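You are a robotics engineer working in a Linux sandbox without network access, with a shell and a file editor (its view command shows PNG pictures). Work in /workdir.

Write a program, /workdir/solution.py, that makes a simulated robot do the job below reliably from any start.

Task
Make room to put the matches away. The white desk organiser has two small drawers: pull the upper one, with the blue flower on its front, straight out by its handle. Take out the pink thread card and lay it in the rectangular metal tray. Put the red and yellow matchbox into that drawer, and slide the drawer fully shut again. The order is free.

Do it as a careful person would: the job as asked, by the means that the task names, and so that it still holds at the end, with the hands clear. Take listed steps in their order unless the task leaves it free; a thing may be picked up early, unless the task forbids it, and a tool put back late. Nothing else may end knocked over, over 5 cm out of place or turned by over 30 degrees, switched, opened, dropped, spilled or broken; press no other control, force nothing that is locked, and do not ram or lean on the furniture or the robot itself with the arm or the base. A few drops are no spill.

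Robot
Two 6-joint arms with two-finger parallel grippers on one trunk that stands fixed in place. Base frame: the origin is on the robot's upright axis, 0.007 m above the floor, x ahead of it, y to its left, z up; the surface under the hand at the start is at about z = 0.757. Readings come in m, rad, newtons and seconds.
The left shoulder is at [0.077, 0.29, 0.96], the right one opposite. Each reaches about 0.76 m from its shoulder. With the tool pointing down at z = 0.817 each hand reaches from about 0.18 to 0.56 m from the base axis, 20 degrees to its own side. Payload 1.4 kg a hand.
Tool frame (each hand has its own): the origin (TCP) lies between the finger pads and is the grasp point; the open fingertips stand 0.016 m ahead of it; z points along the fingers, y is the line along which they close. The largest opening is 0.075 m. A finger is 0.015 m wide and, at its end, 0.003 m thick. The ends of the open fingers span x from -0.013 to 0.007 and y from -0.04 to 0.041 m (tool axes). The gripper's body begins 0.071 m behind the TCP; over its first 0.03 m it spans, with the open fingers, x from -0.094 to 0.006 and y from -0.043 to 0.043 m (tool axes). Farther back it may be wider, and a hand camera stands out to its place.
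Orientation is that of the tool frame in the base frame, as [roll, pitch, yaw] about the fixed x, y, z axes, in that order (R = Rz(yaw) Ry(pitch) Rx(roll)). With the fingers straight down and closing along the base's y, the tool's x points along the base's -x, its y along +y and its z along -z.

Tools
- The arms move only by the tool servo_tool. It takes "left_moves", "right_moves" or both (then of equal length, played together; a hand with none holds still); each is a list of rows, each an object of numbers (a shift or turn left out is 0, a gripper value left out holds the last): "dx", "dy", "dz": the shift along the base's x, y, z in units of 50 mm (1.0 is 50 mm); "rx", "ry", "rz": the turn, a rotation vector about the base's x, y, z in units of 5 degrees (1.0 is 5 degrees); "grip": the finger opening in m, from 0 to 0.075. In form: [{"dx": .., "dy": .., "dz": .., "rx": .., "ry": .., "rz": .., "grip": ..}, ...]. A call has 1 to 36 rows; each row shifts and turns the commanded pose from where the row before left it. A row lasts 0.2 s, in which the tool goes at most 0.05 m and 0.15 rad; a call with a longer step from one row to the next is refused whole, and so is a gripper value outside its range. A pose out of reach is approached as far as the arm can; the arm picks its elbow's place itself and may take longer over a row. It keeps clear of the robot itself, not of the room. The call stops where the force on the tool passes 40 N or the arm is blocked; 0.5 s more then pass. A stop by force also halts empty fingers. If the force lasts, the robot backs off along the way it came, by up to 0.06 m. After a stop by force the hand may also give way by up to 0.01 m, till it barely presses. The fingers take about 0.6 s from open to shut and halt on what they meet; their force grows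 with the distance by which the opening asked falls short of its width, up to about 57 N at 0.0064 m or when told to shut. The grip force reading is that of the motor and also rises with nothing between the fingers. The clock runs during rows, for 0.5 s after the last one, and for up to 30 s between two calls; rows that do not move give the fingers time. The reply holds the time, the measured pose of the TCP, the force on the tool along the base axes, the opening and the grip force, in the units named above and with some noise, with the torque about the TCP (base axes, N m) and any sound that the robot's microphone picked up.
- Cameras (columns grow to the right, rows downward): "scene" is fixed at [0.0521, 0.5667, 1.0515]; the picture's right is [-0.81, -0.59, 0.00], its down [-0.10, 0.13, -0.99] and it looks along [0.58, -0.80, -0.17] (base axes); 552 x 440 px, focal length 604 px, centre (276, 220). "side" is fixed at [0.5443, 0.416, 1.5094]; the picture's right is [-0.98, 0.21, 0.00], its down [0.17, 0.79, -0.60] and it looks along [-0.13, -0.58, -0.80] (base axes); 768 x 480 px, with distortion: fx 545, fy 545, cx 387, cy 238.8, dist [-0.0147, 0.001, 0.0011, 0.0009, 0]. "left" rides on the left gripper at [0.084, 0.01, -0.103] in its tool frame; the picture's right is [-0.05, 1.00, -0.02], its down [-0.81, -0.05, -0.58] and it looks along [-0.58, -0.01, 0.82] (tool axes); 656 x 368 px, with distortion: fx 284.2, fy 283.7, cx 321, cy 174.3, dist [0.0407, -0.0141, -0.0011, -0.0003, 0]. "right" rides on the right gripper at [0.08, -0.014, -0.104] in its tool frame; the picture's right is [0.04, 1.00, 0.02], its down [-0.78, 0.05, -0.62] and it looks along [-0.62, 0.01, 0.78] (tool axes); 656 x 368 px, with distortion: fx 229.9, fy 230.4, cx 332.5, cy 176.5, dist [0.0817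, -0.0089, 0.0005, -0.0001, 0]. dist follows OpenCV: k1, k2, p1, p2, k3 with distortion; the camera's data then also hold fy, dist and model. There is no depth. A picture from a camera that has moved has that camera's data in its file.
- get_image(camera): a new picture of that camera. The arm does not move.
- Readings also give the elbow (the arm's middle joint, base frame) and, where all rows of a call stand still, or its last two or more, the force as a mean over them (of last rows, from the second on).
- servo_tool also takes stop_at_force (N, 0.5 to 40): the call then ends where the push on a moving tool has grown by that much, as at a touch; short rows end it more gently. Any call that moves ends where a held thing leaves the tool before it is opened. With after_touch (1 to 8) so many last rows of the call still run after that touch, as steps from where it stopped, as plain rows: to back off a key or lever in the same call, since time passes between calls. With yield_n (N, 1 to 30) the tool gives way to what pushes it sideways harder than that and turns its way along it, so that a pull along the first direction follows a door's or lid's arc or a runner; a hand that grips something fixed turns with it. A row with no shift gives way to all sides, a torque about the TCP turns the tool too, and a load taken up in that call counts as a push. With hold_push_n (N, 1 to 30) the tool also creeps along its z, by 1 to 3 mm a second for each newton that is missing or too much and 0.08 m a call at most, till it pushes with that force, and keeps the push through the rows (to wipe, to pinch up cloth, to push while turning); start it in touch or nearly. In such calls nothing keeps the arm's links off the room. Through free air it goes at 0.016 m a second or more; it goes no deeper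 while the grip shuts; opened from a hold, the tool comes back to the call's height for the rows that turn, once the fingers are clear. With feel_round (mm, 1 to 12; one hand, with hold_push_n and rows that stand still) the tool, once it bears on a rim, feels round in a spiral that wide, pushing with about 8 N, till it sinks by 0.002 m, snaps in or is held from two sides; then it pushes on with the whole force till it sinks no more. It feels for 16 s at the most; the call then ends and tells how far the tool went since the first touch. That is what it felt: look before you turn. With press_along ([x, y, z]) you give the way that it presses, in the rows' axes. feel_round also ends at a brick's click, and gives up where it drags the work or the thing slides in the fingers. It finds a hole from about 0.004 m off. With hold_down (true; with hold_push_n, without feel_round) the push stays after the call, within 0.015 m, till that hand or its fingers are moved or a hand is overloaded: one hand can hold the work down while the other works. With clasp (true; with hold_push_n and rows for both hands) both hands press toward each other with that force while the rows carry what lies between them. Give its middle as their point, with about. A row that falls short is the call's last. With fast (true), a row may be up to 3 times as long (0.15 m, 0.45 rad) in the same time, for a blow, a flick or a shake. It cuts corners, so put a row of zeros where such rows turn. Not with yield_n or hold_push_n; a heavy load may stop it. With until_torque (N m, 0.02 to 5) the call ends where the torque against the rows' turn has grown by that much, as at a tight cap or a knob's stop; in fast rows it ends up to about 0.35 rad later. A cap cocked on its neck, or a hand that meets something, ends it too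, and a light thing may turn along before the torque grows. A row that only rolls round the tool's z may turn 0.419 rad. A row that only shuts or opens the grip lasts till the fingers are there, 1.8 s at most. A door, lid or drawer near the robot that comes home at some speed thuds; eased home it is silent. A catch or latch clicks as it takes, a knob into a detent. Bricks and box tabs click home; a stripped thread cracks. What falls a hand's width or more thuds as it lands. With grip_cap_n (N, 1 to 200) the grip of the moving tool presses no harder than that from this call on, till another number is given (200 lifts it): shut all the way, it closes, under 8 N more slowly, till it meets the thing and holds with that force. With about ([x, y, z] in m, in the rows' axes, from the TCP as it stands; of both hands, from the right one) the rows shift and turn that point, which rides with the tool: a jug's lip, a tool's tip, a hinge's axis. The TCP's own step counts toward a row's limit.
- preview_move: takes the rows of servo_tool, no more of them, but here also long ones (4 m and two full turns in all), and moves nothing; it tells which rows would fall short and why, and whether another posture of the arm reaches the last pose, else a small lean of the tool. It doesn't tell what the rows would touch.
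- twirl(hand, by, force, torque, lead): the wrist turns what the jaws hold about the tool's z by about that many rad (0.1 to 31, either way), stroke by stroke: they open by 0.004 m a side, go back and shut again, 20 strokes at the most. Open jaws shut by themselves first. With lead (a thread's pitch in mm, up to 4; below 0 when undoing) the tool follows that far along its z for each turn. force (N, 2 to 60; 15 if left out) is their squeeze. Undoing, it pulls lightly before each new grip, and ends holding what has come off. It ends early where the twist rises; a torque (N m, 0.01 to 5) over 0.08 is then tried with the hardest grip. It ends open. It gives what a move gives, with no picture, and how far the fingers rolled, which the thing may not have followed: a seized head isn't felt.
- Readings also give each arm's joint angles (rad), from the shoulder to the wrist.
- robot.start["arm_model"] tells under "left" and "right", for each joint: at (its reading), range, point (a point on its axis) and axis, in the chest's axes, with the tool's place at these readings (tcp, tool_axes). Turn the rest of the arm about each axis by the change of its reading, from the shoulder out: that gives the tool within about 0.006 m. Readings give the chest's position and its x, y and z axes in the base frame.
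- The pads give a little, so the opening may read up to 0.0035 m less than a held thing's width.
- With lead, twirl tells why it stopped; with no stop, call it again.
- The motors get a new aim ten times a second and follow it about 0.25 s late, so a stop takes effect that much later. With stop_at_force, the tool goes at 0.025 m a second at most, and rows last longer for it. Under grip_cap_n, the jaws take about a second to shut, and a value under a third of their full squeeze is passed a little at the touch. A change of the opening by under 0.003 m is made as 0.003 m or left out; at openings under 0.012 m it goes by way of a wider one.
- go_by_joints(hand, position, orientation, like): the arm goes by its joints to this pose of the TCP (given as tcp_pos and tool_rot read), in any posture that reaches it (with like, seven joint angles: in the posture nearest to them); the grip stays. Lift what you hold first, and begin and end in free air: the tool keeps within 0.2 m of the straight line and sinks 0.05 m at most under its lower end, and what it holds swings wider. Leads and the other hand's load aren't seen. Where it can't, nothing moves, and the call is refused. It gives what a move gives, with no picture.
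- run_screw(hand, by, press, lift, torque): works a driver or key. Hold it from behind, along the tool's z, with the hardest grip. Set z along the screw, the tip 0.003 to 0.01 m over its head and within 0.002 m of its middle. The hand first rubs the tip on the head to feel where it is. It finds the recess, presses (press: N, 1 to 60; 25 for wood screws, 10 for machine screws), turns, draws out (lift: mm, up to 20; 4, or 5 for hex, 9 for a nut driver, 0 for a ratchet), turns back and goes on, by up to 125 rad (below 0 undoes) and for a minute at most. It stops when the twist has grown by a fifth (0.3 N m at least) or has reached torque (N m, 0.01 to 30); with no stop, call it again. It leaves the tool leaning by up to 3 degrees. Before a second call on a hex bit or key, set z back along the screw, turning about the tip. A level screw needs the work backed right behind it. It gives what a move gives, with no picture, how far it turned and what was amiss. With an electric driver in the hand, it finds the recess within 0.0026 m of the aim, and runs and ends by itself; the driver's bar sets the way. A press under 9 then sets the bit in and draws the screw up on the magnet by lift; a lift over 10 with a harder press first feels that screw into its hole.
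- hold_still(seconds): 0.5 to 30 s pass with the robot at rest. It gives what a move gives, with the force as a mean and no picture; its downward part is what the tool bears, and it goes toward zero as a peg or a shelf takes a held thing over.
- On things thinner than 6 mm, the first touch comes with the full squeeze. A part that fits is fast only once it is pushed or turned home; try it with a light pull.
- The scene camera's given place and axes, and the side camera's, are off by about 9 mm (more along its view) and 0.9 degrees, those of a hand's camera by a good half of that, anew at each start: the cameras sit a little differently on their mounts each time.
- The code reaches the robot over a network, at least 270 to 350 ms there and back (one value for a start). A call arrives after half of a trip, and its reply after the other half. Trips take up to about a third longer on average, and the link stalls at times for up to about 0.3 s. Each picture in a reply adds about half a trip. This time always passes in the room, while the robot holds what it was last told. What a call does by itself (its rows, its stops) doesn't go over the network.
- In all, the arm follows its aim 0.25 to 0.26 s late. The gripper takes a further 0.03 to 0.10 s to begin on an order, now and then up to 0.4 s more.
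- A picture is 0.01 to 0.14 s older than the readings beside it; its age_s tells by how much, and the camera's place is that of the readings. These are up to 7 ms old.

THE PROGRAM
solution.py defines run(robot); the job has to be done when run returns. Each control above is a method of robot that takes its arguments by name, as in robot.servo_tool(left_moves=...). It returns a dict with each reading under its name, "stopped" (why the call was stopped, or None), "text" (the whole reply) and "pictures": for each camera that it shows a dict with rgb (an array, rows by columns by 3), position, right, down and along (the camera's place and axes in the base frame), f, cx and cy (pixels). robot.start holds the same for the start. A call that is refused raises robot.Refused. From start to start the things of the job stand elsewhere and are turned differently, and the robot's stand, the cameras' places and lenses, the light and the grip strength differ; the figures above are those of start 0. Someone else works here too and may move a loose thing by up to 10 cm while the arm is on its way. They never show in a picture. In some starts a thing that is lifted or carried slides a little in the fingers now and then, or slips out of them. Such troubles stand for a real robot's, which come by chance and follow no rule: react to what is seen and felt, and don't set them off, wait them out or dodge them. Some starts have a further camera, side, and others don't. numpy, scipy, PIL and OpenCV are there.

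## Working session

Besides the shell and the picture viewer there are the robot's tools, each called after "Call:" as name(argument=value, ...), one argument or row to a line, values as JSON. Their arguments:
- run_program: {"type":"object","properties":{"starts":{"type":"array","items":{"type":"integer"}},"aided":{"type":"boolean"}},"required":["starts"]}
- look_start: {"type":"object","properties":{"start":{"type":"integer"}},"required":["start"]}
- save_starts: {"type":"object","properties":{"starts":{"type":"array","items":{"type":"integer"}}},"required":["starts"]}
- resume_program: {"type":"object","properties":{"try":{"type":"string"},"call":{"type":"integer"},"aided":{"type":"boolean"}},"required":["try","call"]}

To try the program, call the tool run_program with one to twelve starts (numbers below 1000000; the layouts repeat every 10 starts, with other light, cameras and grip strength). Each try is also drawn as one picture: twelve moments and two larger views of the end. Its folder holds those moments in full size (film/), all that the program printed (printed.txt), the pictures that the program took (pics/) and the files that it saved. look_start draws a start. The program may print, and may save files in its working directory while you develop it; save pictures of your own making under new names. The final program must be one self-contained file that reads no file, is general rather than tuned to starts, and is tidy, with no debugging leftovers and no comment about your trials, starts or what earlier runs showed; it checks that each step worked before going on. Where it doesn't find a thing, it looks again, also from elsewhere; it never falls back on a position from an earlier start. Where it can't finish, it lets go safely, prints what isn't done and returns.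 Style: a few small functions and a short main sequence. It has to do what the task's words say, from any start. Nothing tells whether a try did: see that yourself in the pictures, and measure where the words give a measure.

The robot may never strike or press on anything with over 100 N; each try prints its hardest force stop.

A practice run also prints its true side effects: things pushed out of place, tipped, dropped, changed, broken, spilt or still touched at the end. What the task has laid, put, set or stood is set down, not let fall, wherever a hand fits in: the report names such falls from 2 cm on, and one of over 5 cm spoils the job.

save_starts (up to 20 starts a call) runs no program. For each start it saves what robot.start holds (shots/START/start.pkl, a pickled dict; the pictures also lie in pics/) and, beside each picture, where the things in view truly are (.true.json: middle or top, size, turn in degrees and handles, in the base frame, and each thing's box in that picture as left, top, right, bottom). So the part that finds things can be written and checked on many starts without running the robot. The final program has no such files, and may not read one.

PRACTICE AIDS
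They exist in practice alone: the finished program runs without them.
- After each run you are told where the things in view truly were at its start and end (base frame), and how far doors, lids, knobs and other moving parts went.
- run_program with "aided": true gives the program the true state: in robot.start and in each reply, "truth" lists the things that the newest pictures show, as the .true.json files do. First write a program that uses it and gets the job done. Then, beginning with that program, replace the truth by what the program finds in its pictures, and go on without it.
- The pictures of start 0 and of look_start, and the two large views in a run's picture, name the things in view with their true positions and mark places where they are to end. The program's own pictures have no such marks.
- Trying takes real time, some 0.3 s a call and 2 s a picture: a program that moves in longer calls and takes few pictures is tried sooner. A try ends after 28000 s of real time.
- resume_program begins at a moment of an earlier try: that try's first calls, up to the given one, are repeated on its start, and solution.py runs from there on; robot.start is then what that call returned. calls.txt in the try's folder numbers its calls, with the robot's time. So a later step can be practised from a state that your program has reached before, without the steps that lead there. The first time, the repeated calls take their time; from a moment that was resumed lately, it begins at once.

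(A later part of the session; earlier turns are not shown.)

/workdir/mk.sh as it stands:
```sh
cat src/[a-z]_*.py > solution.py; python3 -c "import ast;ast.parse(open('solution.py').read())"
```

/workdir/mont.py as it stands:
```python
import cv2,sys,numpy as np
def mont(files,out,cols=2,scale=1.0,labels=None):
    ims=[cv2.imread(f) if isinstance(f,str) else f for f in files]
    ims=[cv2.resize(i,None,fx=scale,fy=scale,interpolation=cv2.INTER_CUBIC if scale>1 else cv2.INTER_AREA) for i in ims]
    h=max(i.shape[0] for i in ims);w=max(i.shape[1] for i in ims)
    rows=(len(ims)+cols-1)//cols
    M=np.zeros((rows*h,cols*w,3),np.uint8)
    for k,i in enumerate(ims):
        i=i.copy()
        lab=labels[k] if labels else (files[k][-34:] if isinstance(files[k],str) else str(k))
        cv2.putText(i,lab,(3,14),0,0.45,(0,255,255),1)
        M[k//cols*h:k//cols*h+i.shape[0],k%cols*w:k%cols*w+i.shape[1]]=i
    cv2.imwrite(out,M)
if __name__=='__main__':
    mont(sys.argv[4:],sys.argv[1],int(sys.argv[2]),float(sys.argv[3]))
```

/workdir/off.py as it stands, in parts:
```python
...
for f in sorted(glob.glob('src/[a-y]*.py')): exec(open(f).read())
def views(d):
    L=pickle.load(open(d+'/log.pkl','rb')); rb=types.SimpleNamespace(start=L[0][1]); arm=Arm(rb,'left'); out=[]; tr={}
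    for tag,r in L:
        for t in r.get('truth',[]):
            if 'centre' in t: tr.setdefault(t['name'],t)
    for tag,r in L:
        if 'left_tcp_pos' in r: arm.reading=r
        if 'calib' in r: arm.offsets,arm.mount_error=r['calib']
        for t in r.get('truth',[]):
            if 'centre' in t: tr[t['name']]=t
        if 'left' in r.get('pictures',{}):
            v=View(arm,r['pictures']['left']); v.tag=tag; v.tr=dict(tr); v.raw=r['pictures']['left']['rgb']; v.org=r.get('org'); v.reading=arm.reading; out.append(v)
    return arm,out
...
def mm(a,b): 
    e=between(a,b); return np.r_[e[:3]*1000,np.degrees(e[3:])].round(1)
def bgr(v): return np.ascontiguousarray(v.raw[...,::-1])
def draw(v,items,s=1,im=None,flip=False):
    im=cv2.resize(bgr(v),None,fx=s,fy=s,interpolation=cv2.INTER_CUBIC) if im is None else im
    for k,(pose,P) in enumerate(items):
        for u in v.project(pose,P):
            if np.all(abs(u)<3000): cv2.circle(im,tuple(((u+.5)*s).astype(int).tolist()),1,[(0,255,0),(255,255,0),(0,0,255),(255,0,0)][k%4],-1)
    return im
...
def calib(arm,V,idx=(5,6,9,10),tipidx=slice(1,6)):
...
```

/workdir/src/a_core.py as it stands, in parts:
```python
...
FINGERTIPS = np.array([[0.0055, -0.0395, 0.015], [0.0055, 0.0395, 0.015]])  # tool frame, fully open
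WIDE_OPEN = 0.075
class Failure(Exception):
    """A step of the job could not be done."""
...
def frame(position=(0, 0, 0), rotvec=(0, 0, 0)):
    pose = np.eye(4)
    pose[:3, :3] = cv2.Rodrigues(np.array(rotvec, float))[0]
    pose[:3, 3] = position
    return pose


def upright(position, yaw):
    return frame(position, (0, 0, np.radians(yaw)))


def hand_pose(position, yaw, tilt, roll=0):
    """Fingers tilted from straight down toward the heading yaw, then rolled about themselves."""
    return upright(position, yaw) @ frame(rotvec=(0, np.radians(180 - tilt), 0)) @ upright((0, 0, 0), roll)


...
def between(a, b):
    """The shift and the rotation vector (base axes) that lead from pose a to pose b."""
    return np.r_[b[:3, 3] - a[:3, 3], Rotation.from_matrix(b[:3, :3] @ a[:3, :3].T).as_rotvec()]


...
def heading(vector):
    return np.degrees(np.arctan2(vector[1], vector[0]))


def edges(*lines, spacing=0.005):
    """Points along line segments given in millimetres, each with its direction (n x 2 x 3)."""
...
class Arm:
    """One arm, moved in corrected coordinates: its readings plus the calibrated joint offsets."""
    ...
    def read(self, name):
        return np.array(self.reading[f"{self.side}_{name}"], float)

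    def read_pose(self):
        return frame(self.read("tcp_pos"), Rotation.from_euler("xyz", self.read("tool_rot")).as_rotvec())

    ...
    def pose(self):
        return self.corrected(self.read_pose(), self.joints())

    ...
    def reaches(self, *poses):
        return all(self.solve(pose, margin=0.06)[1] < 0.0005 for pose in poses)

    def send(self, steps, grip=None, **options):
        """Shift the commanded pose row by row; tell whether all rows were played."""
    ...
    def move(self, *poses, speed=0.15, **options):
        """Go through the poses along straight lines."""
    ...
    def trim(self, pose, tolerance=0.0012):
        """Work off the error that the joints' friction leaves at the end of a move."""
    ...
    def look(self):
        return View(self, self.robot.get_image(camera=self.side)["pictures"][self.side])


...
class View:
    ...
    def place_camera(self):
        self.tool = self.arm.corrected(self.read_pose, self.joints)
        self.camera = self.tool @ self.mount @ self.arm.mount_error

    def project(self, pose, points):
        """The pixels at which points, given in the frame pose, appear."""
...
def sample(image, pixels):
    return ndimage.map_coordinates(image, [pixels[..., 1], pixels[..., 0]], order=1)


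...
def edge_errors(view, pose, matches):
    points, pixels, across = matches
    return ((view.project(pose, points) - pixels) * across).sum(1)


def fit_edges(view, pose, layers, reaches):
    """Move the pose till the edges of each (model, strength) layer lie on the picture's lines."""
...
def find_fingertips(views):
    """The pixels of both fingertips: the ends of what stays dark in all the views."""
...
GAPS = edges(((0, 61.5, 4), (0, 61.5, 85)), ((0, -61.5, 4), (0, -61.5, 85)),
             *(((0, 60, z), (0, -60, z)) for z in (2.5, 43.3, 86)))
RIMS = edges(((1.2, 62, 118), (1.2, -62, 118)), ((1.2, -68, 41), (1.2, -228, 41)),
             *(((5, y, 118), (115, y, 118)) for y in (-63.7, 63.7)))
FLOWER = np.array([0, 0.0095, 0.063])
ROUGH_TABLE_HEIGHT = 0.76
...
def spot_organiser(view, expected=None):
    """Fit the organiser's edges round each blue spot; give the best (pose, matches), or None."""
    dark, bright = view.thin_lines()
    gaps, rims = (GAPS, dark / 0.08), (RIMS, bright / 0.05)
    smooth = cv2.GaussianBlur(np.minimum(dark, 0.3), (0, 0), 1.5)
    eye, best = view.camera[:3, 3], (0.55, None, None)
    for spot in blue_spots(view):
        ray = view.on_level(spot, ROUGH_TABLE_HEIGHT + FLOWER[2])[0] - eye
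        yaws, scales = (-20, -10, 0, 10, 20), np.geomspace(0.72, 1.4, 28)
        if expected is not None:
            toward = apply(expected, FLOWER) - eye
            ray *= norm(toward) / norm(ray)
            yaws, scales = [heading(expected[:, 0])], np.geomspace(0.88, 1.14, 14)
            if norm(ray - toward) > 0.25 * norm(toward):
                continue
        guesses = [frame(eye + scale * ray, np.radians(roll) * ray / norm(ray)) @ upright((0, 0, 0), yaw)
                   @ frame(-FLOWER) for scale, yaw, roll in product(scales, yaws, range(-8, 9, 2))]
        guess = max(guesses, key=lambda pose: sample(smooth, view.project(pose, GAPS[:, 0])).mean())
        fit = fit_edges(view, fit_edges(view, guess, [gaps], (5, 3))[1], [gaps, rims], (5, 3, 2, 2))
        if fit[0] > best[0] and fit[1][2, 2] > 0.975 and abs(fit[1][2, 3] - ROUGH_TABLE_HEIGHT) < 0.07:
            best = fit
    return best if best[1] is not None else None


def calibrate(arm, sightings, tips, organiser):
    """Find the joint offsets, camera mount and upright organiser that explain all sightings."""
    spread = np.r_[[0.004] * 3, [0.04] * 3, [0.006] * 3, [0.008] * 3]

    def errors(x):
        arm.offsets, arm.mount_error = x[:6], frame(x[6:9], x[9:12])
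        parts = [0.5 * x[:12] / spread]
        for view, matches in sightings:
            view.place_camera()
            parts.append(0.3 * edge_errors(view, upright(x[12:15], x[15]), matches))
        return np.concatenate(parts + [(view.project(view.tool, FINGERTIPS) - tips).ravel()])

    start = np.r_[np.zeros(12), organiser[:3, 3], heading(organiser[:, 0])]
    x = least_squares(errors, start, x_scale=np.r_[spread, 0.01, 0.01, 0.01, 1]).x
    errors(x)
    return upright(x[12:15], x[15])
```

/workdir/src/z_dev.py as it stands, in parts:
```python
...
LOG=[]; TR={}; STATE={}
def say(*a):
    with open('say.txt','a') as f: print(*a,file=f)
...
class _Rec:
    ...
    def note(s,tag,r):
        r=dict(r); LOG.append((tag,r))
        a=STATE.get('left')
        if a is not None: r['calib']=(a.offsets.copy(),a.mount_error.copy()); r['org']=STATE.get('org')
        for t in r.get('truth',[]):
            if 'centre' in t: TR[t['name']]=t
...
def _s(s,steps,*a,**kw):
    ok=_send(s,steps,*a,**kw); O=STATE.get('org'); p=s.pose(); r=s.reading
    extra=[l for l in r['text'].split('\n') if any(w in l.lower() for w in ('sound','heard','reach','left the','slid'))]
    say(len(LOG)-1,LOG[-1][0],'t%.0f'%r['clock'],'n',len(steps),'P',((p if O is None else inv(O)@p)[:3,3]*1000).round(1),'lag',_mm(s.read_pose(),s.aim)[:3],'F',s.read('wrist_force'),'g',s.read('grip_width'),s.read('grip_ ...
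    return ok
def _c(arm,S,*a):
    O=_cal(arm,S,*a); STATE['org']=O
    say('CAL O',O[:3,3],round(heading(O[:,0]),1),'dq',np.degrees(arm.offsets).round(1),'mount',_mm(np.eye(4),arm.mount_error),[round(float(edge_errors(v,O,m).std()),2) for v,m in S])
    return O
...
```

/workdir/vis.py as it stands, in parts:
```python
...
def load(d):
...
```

```bash
cd /workdir; python3 - <<'E'
s=open('src/a_core.py').read()
s=s.replace('''RIMS = edges(((1.2, 62, 118), (1.2, -62, 118)), ((1.2, -68, 41), (1.2, -228, 41)),
             *(((5, y, 118), (115, y, 118)) for y in (-63.7, 63.7)))''','''RIMS = edges(((0.6, 62, 117.7), (0.6, -62, 117.7)), ((1.5, -68, 40.6), (1.5, -228, 40.6)),
             ((60, -80, 61.8), (60, -226, 61.8)), ((3.4, -232, 43.7), (116, -232, 82.2)),
             *(((5, y, 118), (115, y, 118)) for y in (-63.7, 63.7)),
             *(((6, y, 39.4), (50, y, 39.4)) for y in (-112.2, -164.6)), spacing=0.008)''')
s=s.replace("x = least_squares(errors, start, x_scale","x = least_squares(errors, start, loss=\"soft_l1\", x_scale")
s=s.replace('''        guess = max(guesses, key=lambda pose: sample(smooth, view.project(pose, GAPS[:, 0])).mean())
        fit = fit_edges(view, fit_edges(view, guess, [gaps], (5, 3))[1], [gaps, rims], (5, 3, 2, 2))
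        if fit[0] > best[0] and fit[1][2, 2] > 0.975 and abs(fit[1][2, 3] - ROUGH_TABLE_HEIGHT) < 0.07:
            best = fit
''','''        guesses.sort(key=lambda pose: -sum(sample(strength, view.project(pose, model[:, 0])).sum()
                                           for model, strength in blurred))
        for guess in guesses[:4]:
            fit = fit_edges(view, guess, layers, (5, 4, 3, 2, 2))
            if fit[0] > best[0] and fit[1][2, 2] > 0.975 and abs(fit[1][2, 3] - ROUGH_TABLE_HEIGHT) < 0.07:
                best = fit
''')
s=s.replace('''    gaps, rims = (GAPS, dark / 0.08), (RIMS, bright / 0.05)
    smooth = cv2.GaussianBlur(np.minimum(dark, 0.3), (0, 0), 1.5)
''','''    layers = [(GAPS, dark / 0.08), (RIMS, bright / 0.05)]
    blurred = [(model, cv2.GaussianBlur(np.minimum(strength, 3), (0, 0), 1.5)) for model, strength in layers]
''')
open('src/a_core.py','w').write(s)
s=open('src/z_dev.py').read()
s=s.replace("O=STATE.get('org'); p=","O=STATE.get('org' if s.side=='left' else 'rorg'); p=").replace("STATE['org']=O","STATE['org' if arm.side=='left' else 'rorg']=O").replace("say(len(LOG)-1,LOG[-1][0],","say(len(LOG)-1,s.side[0].upper(),LOG[-1][0],")
open('src/z_dev.py','w').write(s)
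E
cat > t1.py <<'E'
from off import *
for d in sorted(glob.glob('runs/004*')):
    arm,V=views(d); print(d); out=[]
    for i in (2,3,5,7,12):
        f=spot_organiser(V[i]); out.append((i,f and (f[0],inv(V[i].camera)@f[1])))
    O=calib(arm,V,(5,8,9,10))
    for i,f in out: print(i,f and (round(f[0],2),mm(O,V[i].camera@f[1])))
E
python3 t1.py
cat > src/x_job.py <<'E'


TIP = frame((-0.0055, 0, -0.015))
def near(base, position, yaw, tilt, roll=0):
    return base @ hand_pose(position, yaw, tilt, roll)


def survey(arm):
    for position, yaw in (((0.40, 0.17, 0.94), 0), ((0.40, 0.05, 0.94), -15), ((0.40, 0.30, 0.94), 5), ((0.33, 0.17, 0.94), 0)):
        arm.move(hand_pose(position, yaw, 35), grip=WIDE_OPEN)
        fit = spot_organiser(arm.look())
        if fit:
            return upright(fit[1][:3, 3], heading(fit[1][:, 0]))
    raise Failure("no organiser")

def study(arm, organiser, first, specs):
    views = []
    for spec in specs:
        arm.move(near(organiser, *spec))
        views.append(arm.look())
    tips = find_fingertips([first] + views)
    sightings = []
    for view in views:
        view.place_camera()
        fit = spot_organiser(view, organiser)
        say('fit', fit and fit[0])
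        if fit:
            good = abs(edge_errors(view, fit[1], fit[2])) < 1
            sightings.append((view, [part[good] for part in fit[2]]))
            organiser = calibrate(arm, sightings, tips, organiser)
    return organiser


def run(robot):
    right, arm = Arm(robot, "right"), Arm(robot, "left")
    v0, v1 = arm.look(), right.look()
    right.move(hand_pose((0.22, -0.45, 1.0), 0, 0))
    O = study(arm, survey(arm), v0, (((-0.11, 0, 0.16), 0, 35), ((-0.11, 0.01, 0.115), -5, 38), ((-0.11, 0, 0.14), 0, 55, 45), ((-0.10, -0.01, 0.115), 5, 70, 90)))
    for yaw, tilt in ((20, 80), (28, 80), (28, 74), (28, 68)):
        at = lambda x: near(O, (x, -0.01, 0.082), yaw, tilt, 90) @ TIP
        if arm.reaches(at(0), at(-0.115)):
            break
    say('handle', yaw, tilt)
    arm.move(near(O, (-0.12, 0.12, 0.16), 10, 55, 45))
    Q = study(right, O, v1, (((-0.13, -0.20, 0.18), 35, 35), ((-0.08, -0.16, 0.16), 30, 42), ((-0.07, -0.18, 0.15), 38, 50, -30)))
    hold = lambda z: near(Q, (0.068, -0.212, 0.059 + z), 35, 72, -45) @ TIP
    say('reach', right.reaches(hold(0), hold(0.03)))
    right.move(frame((-0.04, -0.03, 0)) @ hold(0.04), hold(0.02), grip=0.0); right.trim(hold(0.015), 0.002); right.look()
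    right.send([np.zeros(6)] * 3, hold_push_n=20, press_along=[0, 0, -1], hold_down=True); say(right.reading['text']); right.look()
    arm.move(at(-0.08), at(-0.04), grip=0.03)
    arm.move(at(-0.02)); arm.trim(at(-0.02), 0.002)
    arm.move(at(-0.002), speed=0.03); arm.trim(at(-0.002)); arm.look()
    arm.send([np.zeros(6)], grip=0, grip_cap_n=40)
    for n in (1,1,1,1,1,1,3,3,3,3):
        arm.send([between(at(0), at(-0.005))] * n); arm.look()
        right.reading=arm.reading; say('   right', (inv(Q)@right.pose())[:3,3]*1000, right.read('wrist_force'), TR['desk organiser']['centre'], TR['desk organiser']['yaw'])
    arm.send([np.zeros(6)], grip=0.03)
    arm.move(at(-0.115)); arm.look()
    right.aim = right.read_pose()
    right.move(hold(0.03), frame((-0.06, -0.05, 0)) @ hold(0.06), hand_pose((0.30, -0.40, 0.98), 0, 20))
    arm.move(near(O, (-0.14, 0, 0.16), 10, 55, 45), grip=WIDE_OPEN); arm.look()
    arm.move(near(O, (-0.14, 0, 0.18), 0, 25)); arm.look()
    if TR['upper organiser drawer']['now'] > 0.07:
        arm.move(near(O, (-0.11, 0, 0.15), 0, 10)); arm.look()
        arm.move(near(O, (-0.08, 0, 0.15), 0, 25)); arm.look()
        arm.move(near(O, (-0.06, 0, 0.13), 0, 36)); arm.look()
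E
sh mk.sh
```

```text
runs/004_start11
2 (np.float64(0.58), array([-1.5, -1.5, -0.9, -0.4,  1.2, -0. ]))
3 (np.float64(0.82), array([-0.1,  0.8, -0.3, -0.1,  0.4,  0.1]))
5 (np.float64(0.86), array([-0.5, -0.9, -0.2, -0. ,  0.2, -0. ]))
7 (np.float64(0.73), array([-2. , -2. , -2.1, -0.4,  1.3,  0.1]))
12 (np.float64(0.8), array([ 0.3,  0.3, -0.7, -0.2,  0.6,  0.1]))
runs/004_start12
2 None
3 (np.float64(0.78), array([-1.3,  2.3,  0.2, -0.3,  0.9,  0.4]))
5 (np.float64(0.79), array([-1.6, -0.7,  0.7, -0. ,  0.4,  0.2]))
7 (np.float64(0.84), array([-3. ,  0.8, -1.3, -0.3,  1.3,  0.3]))
12 (np.float64(0.83), array([-1.9,  0.3, -1.1, -0.1,  0.9,  0.3]))
runs/004_start13
2 (np.float64(0.6), array([-3. , -0.6, -1.2, -0.1,  1. ,  0.3]))
3 (np.float64(0.72), array([-0.4,  0.7, -1.3,  0.1,  0.3,  0.2]))
5 (np.float64(0.79), array([-0.7, -1. ,  0.1, -0. ,  0.3,  0. ]))
7 (np.float64(0.78), array([-1.8, -1.4, -2.7, -0.3,  1. ,  0. ]))
12 (np.float64(0.84), array([ 0.5,  0.4, -1.1, -0.3,  0.4,  0.1]))
runs/004_start15
2 (np.float64(0.57), array([-8. , -0.3,  1.6, -0.3,  3. ,  0.5]))
3 (np.float64(0.74), array([-0.4,  1. , -0.9, -0.2,  1.2, -0. ]))
5 (np.float64(0.82), array([-0.7, -0.7, -0.3, -0.1,  0.3, -0. ]))
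7 (np.float64(0.76), array([-1.3, -1.7, -1.6, -0.3,  1.2,  0.1]))
12 (np.float64(0.86), array([-0.2,  0.5, -0.5, -0.2,  0.6,  0.1]))
runs/004_start19
2 (np.float64(0.55), array([-2.9, -0.8, -1.1, -0.1,  1.9,  0.6]))
3 (np.float64(0.68), array([ 0.3,  1.3, -0.8, -0.1,  0.6,  0.1]))
5 (np.float64(0.82), array([-0.5, -0.6,  0. , -0. ,  0.3, -0. ]))
7 (np.float64(0.78), array([-0.7, -0.2, -1.1, -0.2,  1. ,  0.1]))
12 (np.float64(0.87), array([-0.2,  1.1, -1.3, -0.1,  0.7,  0.1]))
runs/004_start20
2 (np.float64(0.59), array([-1.9,  0.3, -2.1,  0.2,  0.8,  0.2]))
3 (np.float64(0.76), array([-0.6,  2. , -1.6,  0.2,  0.5,  0.1]))
5 (np.float64(0.87), array([-0.7, -0.5,  0. , -0. ,  0.3, -0. ]))
7 (np.float64(0.76), array([-1. , -0.3, -0.5, -0.2,  0.9,  0.1]))
12 (np.float64(0.85), array([-0.4,  1.3, -0.8, -0.2,  0.6,  0.1]))
```

Call:
run_program(
  starts=[11,12],
  aided=true,
)

```text
start 11: the program ran to its end; ended at 88 s after 67 calls; force stops 0; side effects: none; picture: runs/006_start11/film.png
truly, at the start (base frame, m): upper organiser drawer middle [0.626, 0.163, 0.819], slid to 0.0 (shut 0.0, open 0.085); pink thread card middle [0.619, 0.156, 0.818], turned -78.0 degrees; candle tray top [0.463, -0.059, 0.764], turned 1.0 degrees; matchbox middle [0.453, 0.159, 0.77], turned -131.0 degrees; foil mould middle [0.387, 0.298, 0.763], turned -64.0 degrees; foil mould middle [0.269, 0.313, 0.763], turned 95.0 degrees; foil mould middle [0.362, 0.359, 0.763], turned -124.0 degrees; foil mould middle [0.438, 0.337, 0.763], turned 137.0 degrees; cooling tray middle [0.463, -0.059, 0.768], turned 1.0 degrees; tabbed wick middle [0.51, 0.302, 0.762], turned 153.0 degrees; foil mould middle [0.459, 0.374, 0.763], turned 18.0 degrees; tabbed wick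 middle [0.524, 0.3, 0.763], turned -9.0 degrees; foil mould middle [0.384, 0.43, 0.763], turned -70.0 degrees; tabbed wick middle [0.518, 0.311, 0.762], turned 40.0 degrees; foil mould middle [0.428, 0.415, 0.763], turned 54.0 degrees; tabbed wick middle [0.512, 0.341, 0.77], turned -5.0 degrees
truly, at the end (base frame, m): upper organiser drawer middle [0.55, 0.164, 0.819], slid to 0.0779 (shut 0.0, open 0.085); pink thread card middle [0.542, 0.157, 0.818], turned -79.0 degrees; candle tray top [0.463, -0.059, 0.764], turned 1.0 degrees; matchbox middle [0.453, 0.159, 0.77], turned -131.0 degrees; upper organiser drawer top [0.556, 0.164, 0.81], turned -91.0 degrees; flower snow globe middle [0.619, 0.16, 0.91], turned -91.0 degrees; lower organiser drawer middle [0.628, 0.163, 0.776], slid to 0.0 (shut 0.0, open 0.085); putty tube middle [0.646, 0.265, 0.916], turned -1.0 degrees; desk organiser middle [0.638, 0.08, 0.819], turned -91.0 degrees; epoxy sachet middle [0.633, 0.287, 0.91], turned -2.0 degrees; tabbed wick middle [0.524, 0.3, 0.763], turned -9.0 degrees; tabbed wick middle [0.51, 0.302, 0.762], turned 153.0 degrees; sponge middle [0.296, -0.403, 0.777]; super glue tube middle [0.62, 0.308, 0.914], turned -3.0 degrees; tabbed wick middle [0.518, 0.311, 0.762], turned 40.0 degrees; grey dome cap middle [0.614, 0.304, 0.778], turned -91.0 degrees
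truly, parts that move: upper organiser drawer slides from 0 (shut) to 85 (open) mm: 0 at the start, 0 to 77.9 on the way, 77.9 at the end; lower organiser drawer slides from 0 (shut) to 85 (open) mm: 0 at the start, 0 to 0 on the way, 0 at the end

start 12: the program ran to its end; ended at 86 s after 65 calls; force stops 0; side effects: none; picture: runs/006_start12/film.png
truly, at the start (base frame, m): upper organiser drawer middle [0.626, 0.283, 0.83], slid to 0.0 (shut 0.0, open 0.085); pink thread card middle [0.62, 0.275, 0.829], turned -72.0 degrees; candle tray top [0.342, -0.023, 0.776], turned 135.0 degrees; matchbox middle [0.424, 0.167, 0.782], turned 161.0 degrees; cooling tray middle [0.342, -0.023, 0.78], turned 135.0 degrees; foil mould middle [0.276, 0.354, 0.775], turned 52.0 degrees; foil mould middle [0.378, 0.366, 0.775], turned -70.0 degrees; foil mould middle [0.327, 0.443, 0.775], turned -162.0 degrees; foil mould middle [0.422, 0.431, 0.775], turned 146.0 degrees; tabbed wick middle [0.485, 0.417, 0.773], turned 160.0 degrees; foil mould middle [0.426, 0.482, 0.775], turned 25.0 degrees; tabbed wick middle [0.499, 0.417, 0.775], turned -3.0 degrees; foil mould middle [0.345, 0.529, 0.775], turned -63.0 degrees; tabbed wick middle [0.491, 0.426, 0.773], turned 47.0 degrees; foil mould middle [0.39, 0.519, 0.775], turned 61.0 degrees; tabbed wick middle [0.482, 0.455, 0.782], turned 2.0 degrees
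truly, at the end (base frame, m): upper organiser drawer middle [0.547, 0.276, 0.83], slid to 0.0522 (shut 0.0, open 0.085); pink thread card middle [0.54, 0.268, 0.829], turned -71.0 degrees; candle tray top [0.342, -0.023, 0.776], turned 135.0 degrees; matchbox middle [0.424, 0.167, 0.782], turned 161.0 degrees; upper organiser drawer top [0.552, 0.277, 0.821], turned -83.0 degrees; flower snow globe middle [0.59, 0.277, 0.922], turned -83.0 degrees; sponge middle [0.357, -0.309, 0.788]; foil mould middle [0.378, 0.366, 0.775], turned -70.0 degrees; putty tube middle [0.624, 0.397, 0.927], turned 6.0 degrees; lower organiser drawer middle [0.598, 0.283, 0.787], slid to 0.0 (shut 0.0, open 0.085); epoxy sachet middle [0.608, 0.417, 0.922], turned 5.0 degrees; plastic wax scraper middle [0.449, -0.381, 0.779], turned 86.0 degrees; tabbed wick middle [0.485, 0.417, 0.773], turned 160.0 degrees; super glue tube middle [0.593, 0.436, 0.926], turned 4.0 degrees; desk organiser middle [0.62, 0.201, 0.831], turned -83.0 degrees; tabbed wick middle [0.499, 0.417, 0.775], turned -3.0 degrees
truly, parts that move: upper organiser drawer slides from 0 (shut) to 85 (open) mm: 0 at the start, 0 to 52.2 on the way, 52.2 at the end; lower organiser drawer slides from 0 (shut) to 85 (open) mm: 0 at the start, 0 to 0 on the way, 0 at the end
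```

```bash
cd /workdir; for s in 11 12; do sed -n '/^handle/,$p' runs/006_start$s/say.txt | grep -v '^left_\|^right_\|^chest\|study/move\|study drawer\|trim\|^truth' | cut -c1-150 | head -58; done
```

```text
handle 20 80
14 L move t23 n 8 P [-121.8  120.2  155.4] lag [ 1.9 -0.2  4.6] F [-0.3 -0.8 -3.1] g 0.075 0.0 
fit 0.6618357487922706
CAL O [0.5753 0.1677 0.7604] 1.6 dq [ 0.  -0.  -0.  -0.3 -0.3  0.2] mount [ -1.5  -1.9 -15.6   0.   -0.   -0.2] [0.3]
fit 0.6763285024154589
CAL O [0.5783 0.1677 0.7616] 0.4 dq [-0.   0.1 -0.  -0.5 -0.3  0.9] mount [ -0.8  -2.1 -15.9  -0.1  -0.2  -0.1] [0.34, 0.34]
fit None
reach True
21 R move t35 n 6 P [  57.2 -217.6   93.7] lag [-2.2  1.3 -6.3] F [-7.7 -4.4  2.5] g 0.0 40.8 
23 PIC 11  drawer 0.0
24 R  t38 n 3 P [  56.5 -215.9   69.6] lag [-3.2  0.6  8.7] F [-5.2 -3.3  3.9] g 0.0 40.8 
clock: 38.2
right joints allow a turn about the tool's z of: [2.967, -1.047]
25 PIC 12  drawer 0.0
26 L move t42 n 10 P [-53.8 -20.3  88.6] lag [ 1.7  0.1 -4.1] F [-4.5  1.4  4.3] g 0.0299 0.1 
27 L move t43 n 1 P [-32.8 -19.8  90. ] lag [ 0.7 -0.4 -5.5] F [-4.1  2.3  4. ] g 0.0299 0.2 
29 L move t45 n 3 P [-15.8 -20.5  89. ] lag [ 1.7  0.3 -4.4] F [-6.2  2.7  3. ] g 0.0299 0.1 
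32 PIC 13  drawer 0.0
33 L  t51 n 1 P [-12.8 -21.1  84.1] lag [ 1.1  1.6 -6.1] F [-3.3  0.1  1.9] g 0.0039 35.2 
34 L  t52 n 1 P [-13.1 -21.3  84.4] lag [-3.6  1.8 -6.4] F [ 3.  -1.9  0.5] g 0.0039 35.5 
35 PIC 14  drawer 0.0
   right [  61.4665 -213.8458   68.2713] [-4.6 -2.9  4.9] [0.639, 0.08, 0.819] -90.0
36 L  t53 n 1 P [-16.2 -22.8  84.7] lag [-5.5  3.3 -6.7] F [ 5.  -3.7  0.3] g 0.0039 35.6 
37 PIC 15  drawer 0.0024
   right [  61.4665 -213.8458   68.2713] [-4.7 -2.9  4.5] [0.639, 0.08, 0.819] -90.0
38 L  t55 n 1 P [-20.4 -23.1  84.8] lag [-6.3  3.7 -6.8] F [ 6.1 -4.4  0.3] g 0.0039 35.4 
39 PIC 16  drawer 0.0063
   right [  61.3671 -213.7452   68.2713] [-4.4 -2.2  4.4] [0.639, 0.08, 0.819] -90.0
40 L  t56 n 1 P [-24.2 -23.3  84.4] lag [-7.4  3.8 -6.4] F [ 5.5 -2.4  0.1] g 0.0039 34.8 
41 PIC 17  drawer 0.0099
   right [  61.3671 -213.7452   68.2713] [-4.6 -1.8  4.5] [0.639, 0.08, 0.819] -90.0
42 L  t58 n 1 P [-28.6 -23.   84.4] lag [-8.   3.6 -6.5] F [ 4.6 -1.6 -0.1] g 0.0039 35.3 
43 PIC 18  drawer 0.0143
   right [  61.3671 -213.7452   68.2713] [-4.3 -2.4  4.4] [0.639, 0.08, 0.819] -90.0
44 L  t60 n 1 P [-33.9 -23.2  84.2] lag [-7.7  3.7 -6.3] F [ 5.5 -2.8 -0.3] g 0.0039 35.1 
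45 PIC 19  drawer 0.0195
   right [  61.3671 -213.7452   68.2713] [-4.1 -2.5  3.5] [0.639, 0.08, 0.819] -90.0
46 L  t62 n 3 P [-48.5 -23.1  84. ] lag [-8.1  3.6 -6.2] F [ 5.6 -0.8  0.1] g 0.0039 35.1 
47 PIC 20  drawer 0.034
   right [  61.3671 -213.7452   68.2713] [-4.1 -2.2  4.5] [0.639, 0.08, 0.819] -90.0
48 L  t64 n 3 P [-63.6 -23.   84.2] lag [-8.   3.5 -6.4] F [ 5.7 -2.2  0.5] g 0.0039 35.0 
49 PIC 21  drawer 0.0489
   right [  61.3677 -213.6452   68.2713] [-4.8 -3.4  4.5] [0.639, 0.08, 0.819] -90.0
50 L  t66 n 3 P [-79.2 -23.1  84.1] lag [-7.4  3.5 -6.4] F [ 4.5 -2.5  1.1] g 0.0039 35.3 
51 PIC 22  drawer 0.064
   right [  61.2689 -213.5443   68.2712] [-4.6 -2.3  4. ] [0.639, 0.08, 0.819] -90.0
52 L  t68 n 3 P [-93.  -23.3  83.8] lag [-8.6  3.7 -6.2] F [ 6.4 -2.5  0. ] g 0.0039 35.1 
53 PIC 23  drawer 0.0778
   right [  61.2689 -213.5443   68.2712] [-4.6 -2.4  5. ] [0.639, 0.08, 0.819] -90.0
54 L  t70 n 1 P [-92.8 -23.4  84.8] lag [-8.8  3.8 -7.2] F [ 0.9 -0.3  0.7] g 0.0299 0.1 
55 L move t71 n 1 P [-125.1  -19.5   80. ] lag [-1.9 -0.8  4.6] F [ 1.8 -0.8 -4.6] g 0.0299 0.0 
56 PIC 24  drawer 0.0779
57 R move t76 n 18 P [-291.2 -565.4  192. ] lag [ 9.4 -0.6 26.3] F [-3.4  3.7 -4.1] g 0.0 40.4 
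58 L move t78 n 8 P [-140.6    1.9  154.6] lag [ 0.6 -1.9  5.4] F [-0.9  0.8 -2.5] g 0.075 0.1 
59 PIC 25  drawer 0.0779
60 L move t81 n 8 P [-140.8    0.1  181.2] lag [ 0.8 -0.2 -1.1] F [-4.   1.  -1.3] g 0.075 0.1 
61 PIC 26  drawer 0.0779
62 L move t83 n 3 P [-111.3   -1.1  154.1] lag [ 1.3  1.1 -4. ] F [-9.1  2.3 -2.1] g 0.075 0.0 
handle 20 80
14 L move t22 n 7 P [-121.1  119.7  155.2] lag [1.  0.4 4.9] F [ 1.2 -0.9 -3.9] g 0.0749 0.0 
fit 0.642512077294686
CAL O [0.5734 0.2824 0.7736] 7.5 dq [ 0.  -0.  -0.  -0.2  0.3 -0.2] mount [ 4.3  1.6 13.4 -0.1  0.   0.2] [0.27]
fit 0.7681159420289855
CAL O [0.5822 0.2781 0.7745] 5.5 dq [-0.   0.1 -0.  -0.3  1.2  1.2] mount [ 4.7  1.7 13.5 -0.2 -0.1  0.1] [0.28, 0.27]
fit 0.6811594202898551
CAL O [0.5818 0.269  0.771 ] 6.1 dq [-0.   0.1 -0.   1.1  2.5  1.6] mount [ 2.7 -0.4 13.6 -1.3  0.6  0.2] [0.36, 0.48, 0.63]
reach True
21 R move t36 n 7 P [  56.3 -216.7   95.6] lag [-1.2  0.3 -8.3] F [-10.6  -5.6   2.4] g 0.0 37.2 
23 PIC 11  drawer 0.0
24 R  t39 n 3 P [  55.8 -215.7   67.2] lag [-1.8 -0.5  9.6] F [-5.5 -4.6  3.3] g 0.0 37.6 
clock: 38.7
right joints allow a turn about the tool's z of: [2.967, -1.047]
25 PIC 12  drawer 0.0
26 L move t42 n 9 P [-53.8 -22.8  88.8] lag [ 1.7  2.7 -4.1] F [-2.9 -0.3  1.6] g 0.03 0.1 
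27 L move t43 n 1 P [-33.3 -21.7  88.9] lag [ 1.3  1.6 -4.2] F [-3.6  2.3  3.9] g 0.03 0.0 
29 L move t46 n 3 P [-16.3 -20.2  88.5] lag [ 2.4  0.2 -3.9] F [-3.6 -0.5  4.5] g 0.03 0.0 
36 PIC 13  drawer 0.0
37 L  t55 n 1 P [-13.4 -20.5  83.4] lag [1.  1.1 0.5] F [ 0.6 -1.7 -0.3] g 0.0038 34.3 
38 L  t56 n 1 P [-14.9 -21.6  83.6] lag [-2.7  1.9  0.3] F [ 4.8 -2.6  0.1] g 0.0038 34.6 
39 PIC 14  drawer 0.001
   right [  60.4278 -213.6203   66.0041] [-4.1 -2.7  2.9] [0.649, 0.201, 0.831] -85.0
40 L  t57 n 1 P [-19.  -22.1  83.5] lag [-3.7  2.3  0.4] F [ 5.9 -0.5 -0.2] g 0.0038 34.6 
41 PIC 15  drawer 0.0039
   right [  60.3151 -213.6115   65.9055] [-5.4 -2.5  4. ] [0.648, 0.201, 0.831] -85.0
42 L  t59 n 1 P [-23.9 -22.1  83.8] lag [-3.8  2.4  0.1] F [ 6.  -2.  -0.6] g 0.0038 34.7 
43 PIC 16  drawer 0.0064
   right [  60.2178 -213.6031   65.5088] [-3.8 -2.9  3. ] [0.645, 0.201, 0.831] -85.0
44 L  t60 n 1 P [-30.4 -21.9  83.7] lag [-2.3  2.3  0.3] F [ 4.4 -0.8 -0.3] g 0.0038 34.5 
45 PIC 17  drawer 0.0064
   right [  60.2178 -213.6031   65.5088] [-4.2 -2.9  3.3] [0.639, 0.201, 0.831] -85.0
46 L  t62 n 1 P [-36.  -22.2  83.7] lag [-1.8  2.7  0.4] F [ 7.4 -1.1  0.9] g 0.0038 34.6 
47 PIC 18  drawer 0.0068
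   right [  59.9859 -213.0721   65.5086] [-4.5 -3.   2.8] [0.634, 0.201, 0.831] -85.0
48 L  t64 n 1 P [-39.9 -22.4  83.4] lag [-2.9  2.9  0.7] F [ 3.  -0.2 -0.3] g 0.0038 34.9 
49 PIC 19  drawer 0.0078
   right [  59.8361 -212.6522   65.4085] [-4.2 -2.3  3.3] [0.631, 0.201, 0.831] -84.0
50 L  t66 n 3 P [-54.7 -22.4  83.4] lag [-3.2  3.1  0.8] F [ 5.  -0.9 -0.4] g 0.0038 34.6 
51 PIC 20  drawer 0.01
   right [  59.0193 -210.4284   65.4945] [-4.1 -1.6  3.4] [0.621, 0.202, 0.831] -83.0
52 L  t68 n 3 P [-67.9 -23.   83.3] lag [-5.2  3.7  1.1] F [ 4.4 -1.6 -0.3] g 0.0038 34.1 
53 PIC 21  drawer 0.0229
   right [  59.0193 -210.4284   65.4945] [-3.  -2.2  3. ] [0.621, 0.202, 0.831] -83.0
54 L  t70 n 3 P [-82.1 -23.8  82.9] lag [-6.1  4.6  1.7] F [ 3.6 -2.2  0.7] g 0.0038 33.5 
55 PIC 22  drawer 0.0371
   right [  58.9304 -210.3184   65.4945] [-4.4 -2.2  2.8] [0.62, 0.202, 0.831] -82.0
56 L  t72 n 3 P [-98.  -24.3  82.6] lag [-5.2  5.3  2.2] F [ 5.1 -1.7  0.2] g 0.0038 33.4 
57 PIC 23  drawer 0.0522
   right [  58.9304 -210.3184   65.4945] [-3.6 -1.5  3.6] [0.62, 0.202, 0.831] -82.0
58 L  t74 n 1 P [-103.3  -19.2   81.1] lag [0.5 0.9 3.8] F [ 2.7 -0.3 -2.6] g 0.0296 0.1 
59 L move t75 n 1 P [-126.9  -20.6   77.9] lag [-0.3  0.4  6.6] F [ 3.   0.6 -6. ] g 0.0296 0.0 
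60 PIC 24  drawer 0.0522
61 R move t81 n 23 P [-357.5 -638.1  188.2] lag [ 6.1  3.6 21. ] F [-4.1  4.1 -3.3] g 0.0 37.8 
62 L move t83 n 7 P [-142.8   -1.2  155.4] lag [2.5 1.6 4.7] F [ 3.2 -2.6 -2.1] g 0.0749 0.1 
63 PIC 25  drawer 0.0522
64 L move t86 n 7 P [-141.    -1.5  180.5] lag [ 0.9  1.7 -0.8] F [-0.4 -0.8 -0.8] g 0.0749 0.1 
65 PIC 26  drawer 0.0522
```

View /workdir/runs/006_start11/film.png

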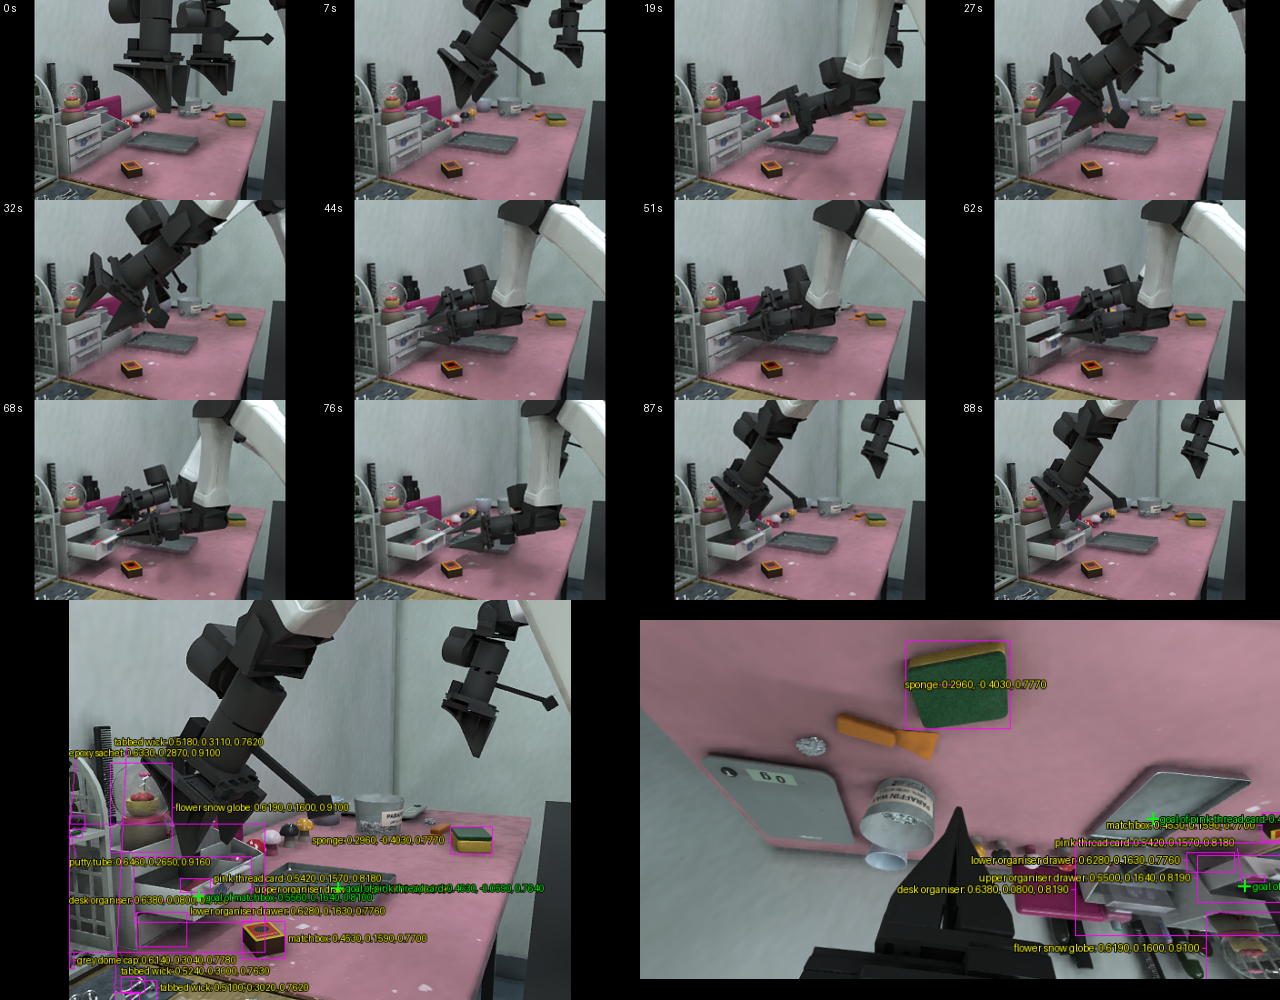

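```bash
cd /workdir; python3 - <<'E'
import re
s=open('off.py').read()
s=s.replace("def views(d):","def views(d,side='left'):").replace("arm=Arm(rb,'left')","arm=Arm(rb,side)").replace("if 'calib' in r: arm.offsets,arm.mount_error=r['calib']","if 'calib'+side in r: arm.offsets,arm.mount_error=r['calib'+side]\n        elif 'calib' in r and side=='left': arm.offsets,arm.mount_error=r['calib']").replace("if 'left' in r.get('pictures',{})","if side in r.get('pictures',{})").replace("r['pictures']['left']","r['pictures'][side]").replace("v.org=r.get('org')","v.org=r.get('org' if side=='left' else 'rorg')")
open('off.py','w').write(s)
s=open('src/z_dev.py').read()
s=s.replace("""        a=STATE.get('left')
        if a is not None: r['calib']=(a.offsets.copy(),a.mount_error.copy()); r['org']=STATE.get('org')
""","""        for side in ('left','right'):
            a=STATE.get(side)
            if a is not None: r['calib'+side]=(a.offsets.copy(),a.mount_error.copy())
        r['org']=STATE.get('org'); r['rorg']=STATE.get('rorg')
""")
open('src/z_dev.py','w').write(s)
E
cat > t6.py <<'E'
from off import *
ims=[]
for d in ['runs/006_start11','runs/006_start12']:
    arm,V=views(d,'right'); tp=find_fingertips(V[1:5])
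    for v in V[3:7]:
        im=draw(v,[(v.tool,FINGERTIPS)],1)
        for u in tp: cv2.circle(im,tuple(u.round().astype(int).tolist()),3,(0,0,255),1)
        ims.append(im[::-1,::-1].copy())
arm,V=views('runs/006_start11')
ims+=[bgr(v)[::-1,::-1].copy() for v in V[-7:]]
mont(ims,'v/a.png',3,1)
L=pickle.load(open('runs/006_start12/log.pkl','rb')); print([l[:200] for l in L[24][1]['text'].split('\n') if not l.startswith(('left_','right_','chest','truth'))])
E
python3 t6.py
```

```text
['clock: 38.7', "right joints allow a turn about the tool's z of: [2.967, -1.047]"]
```

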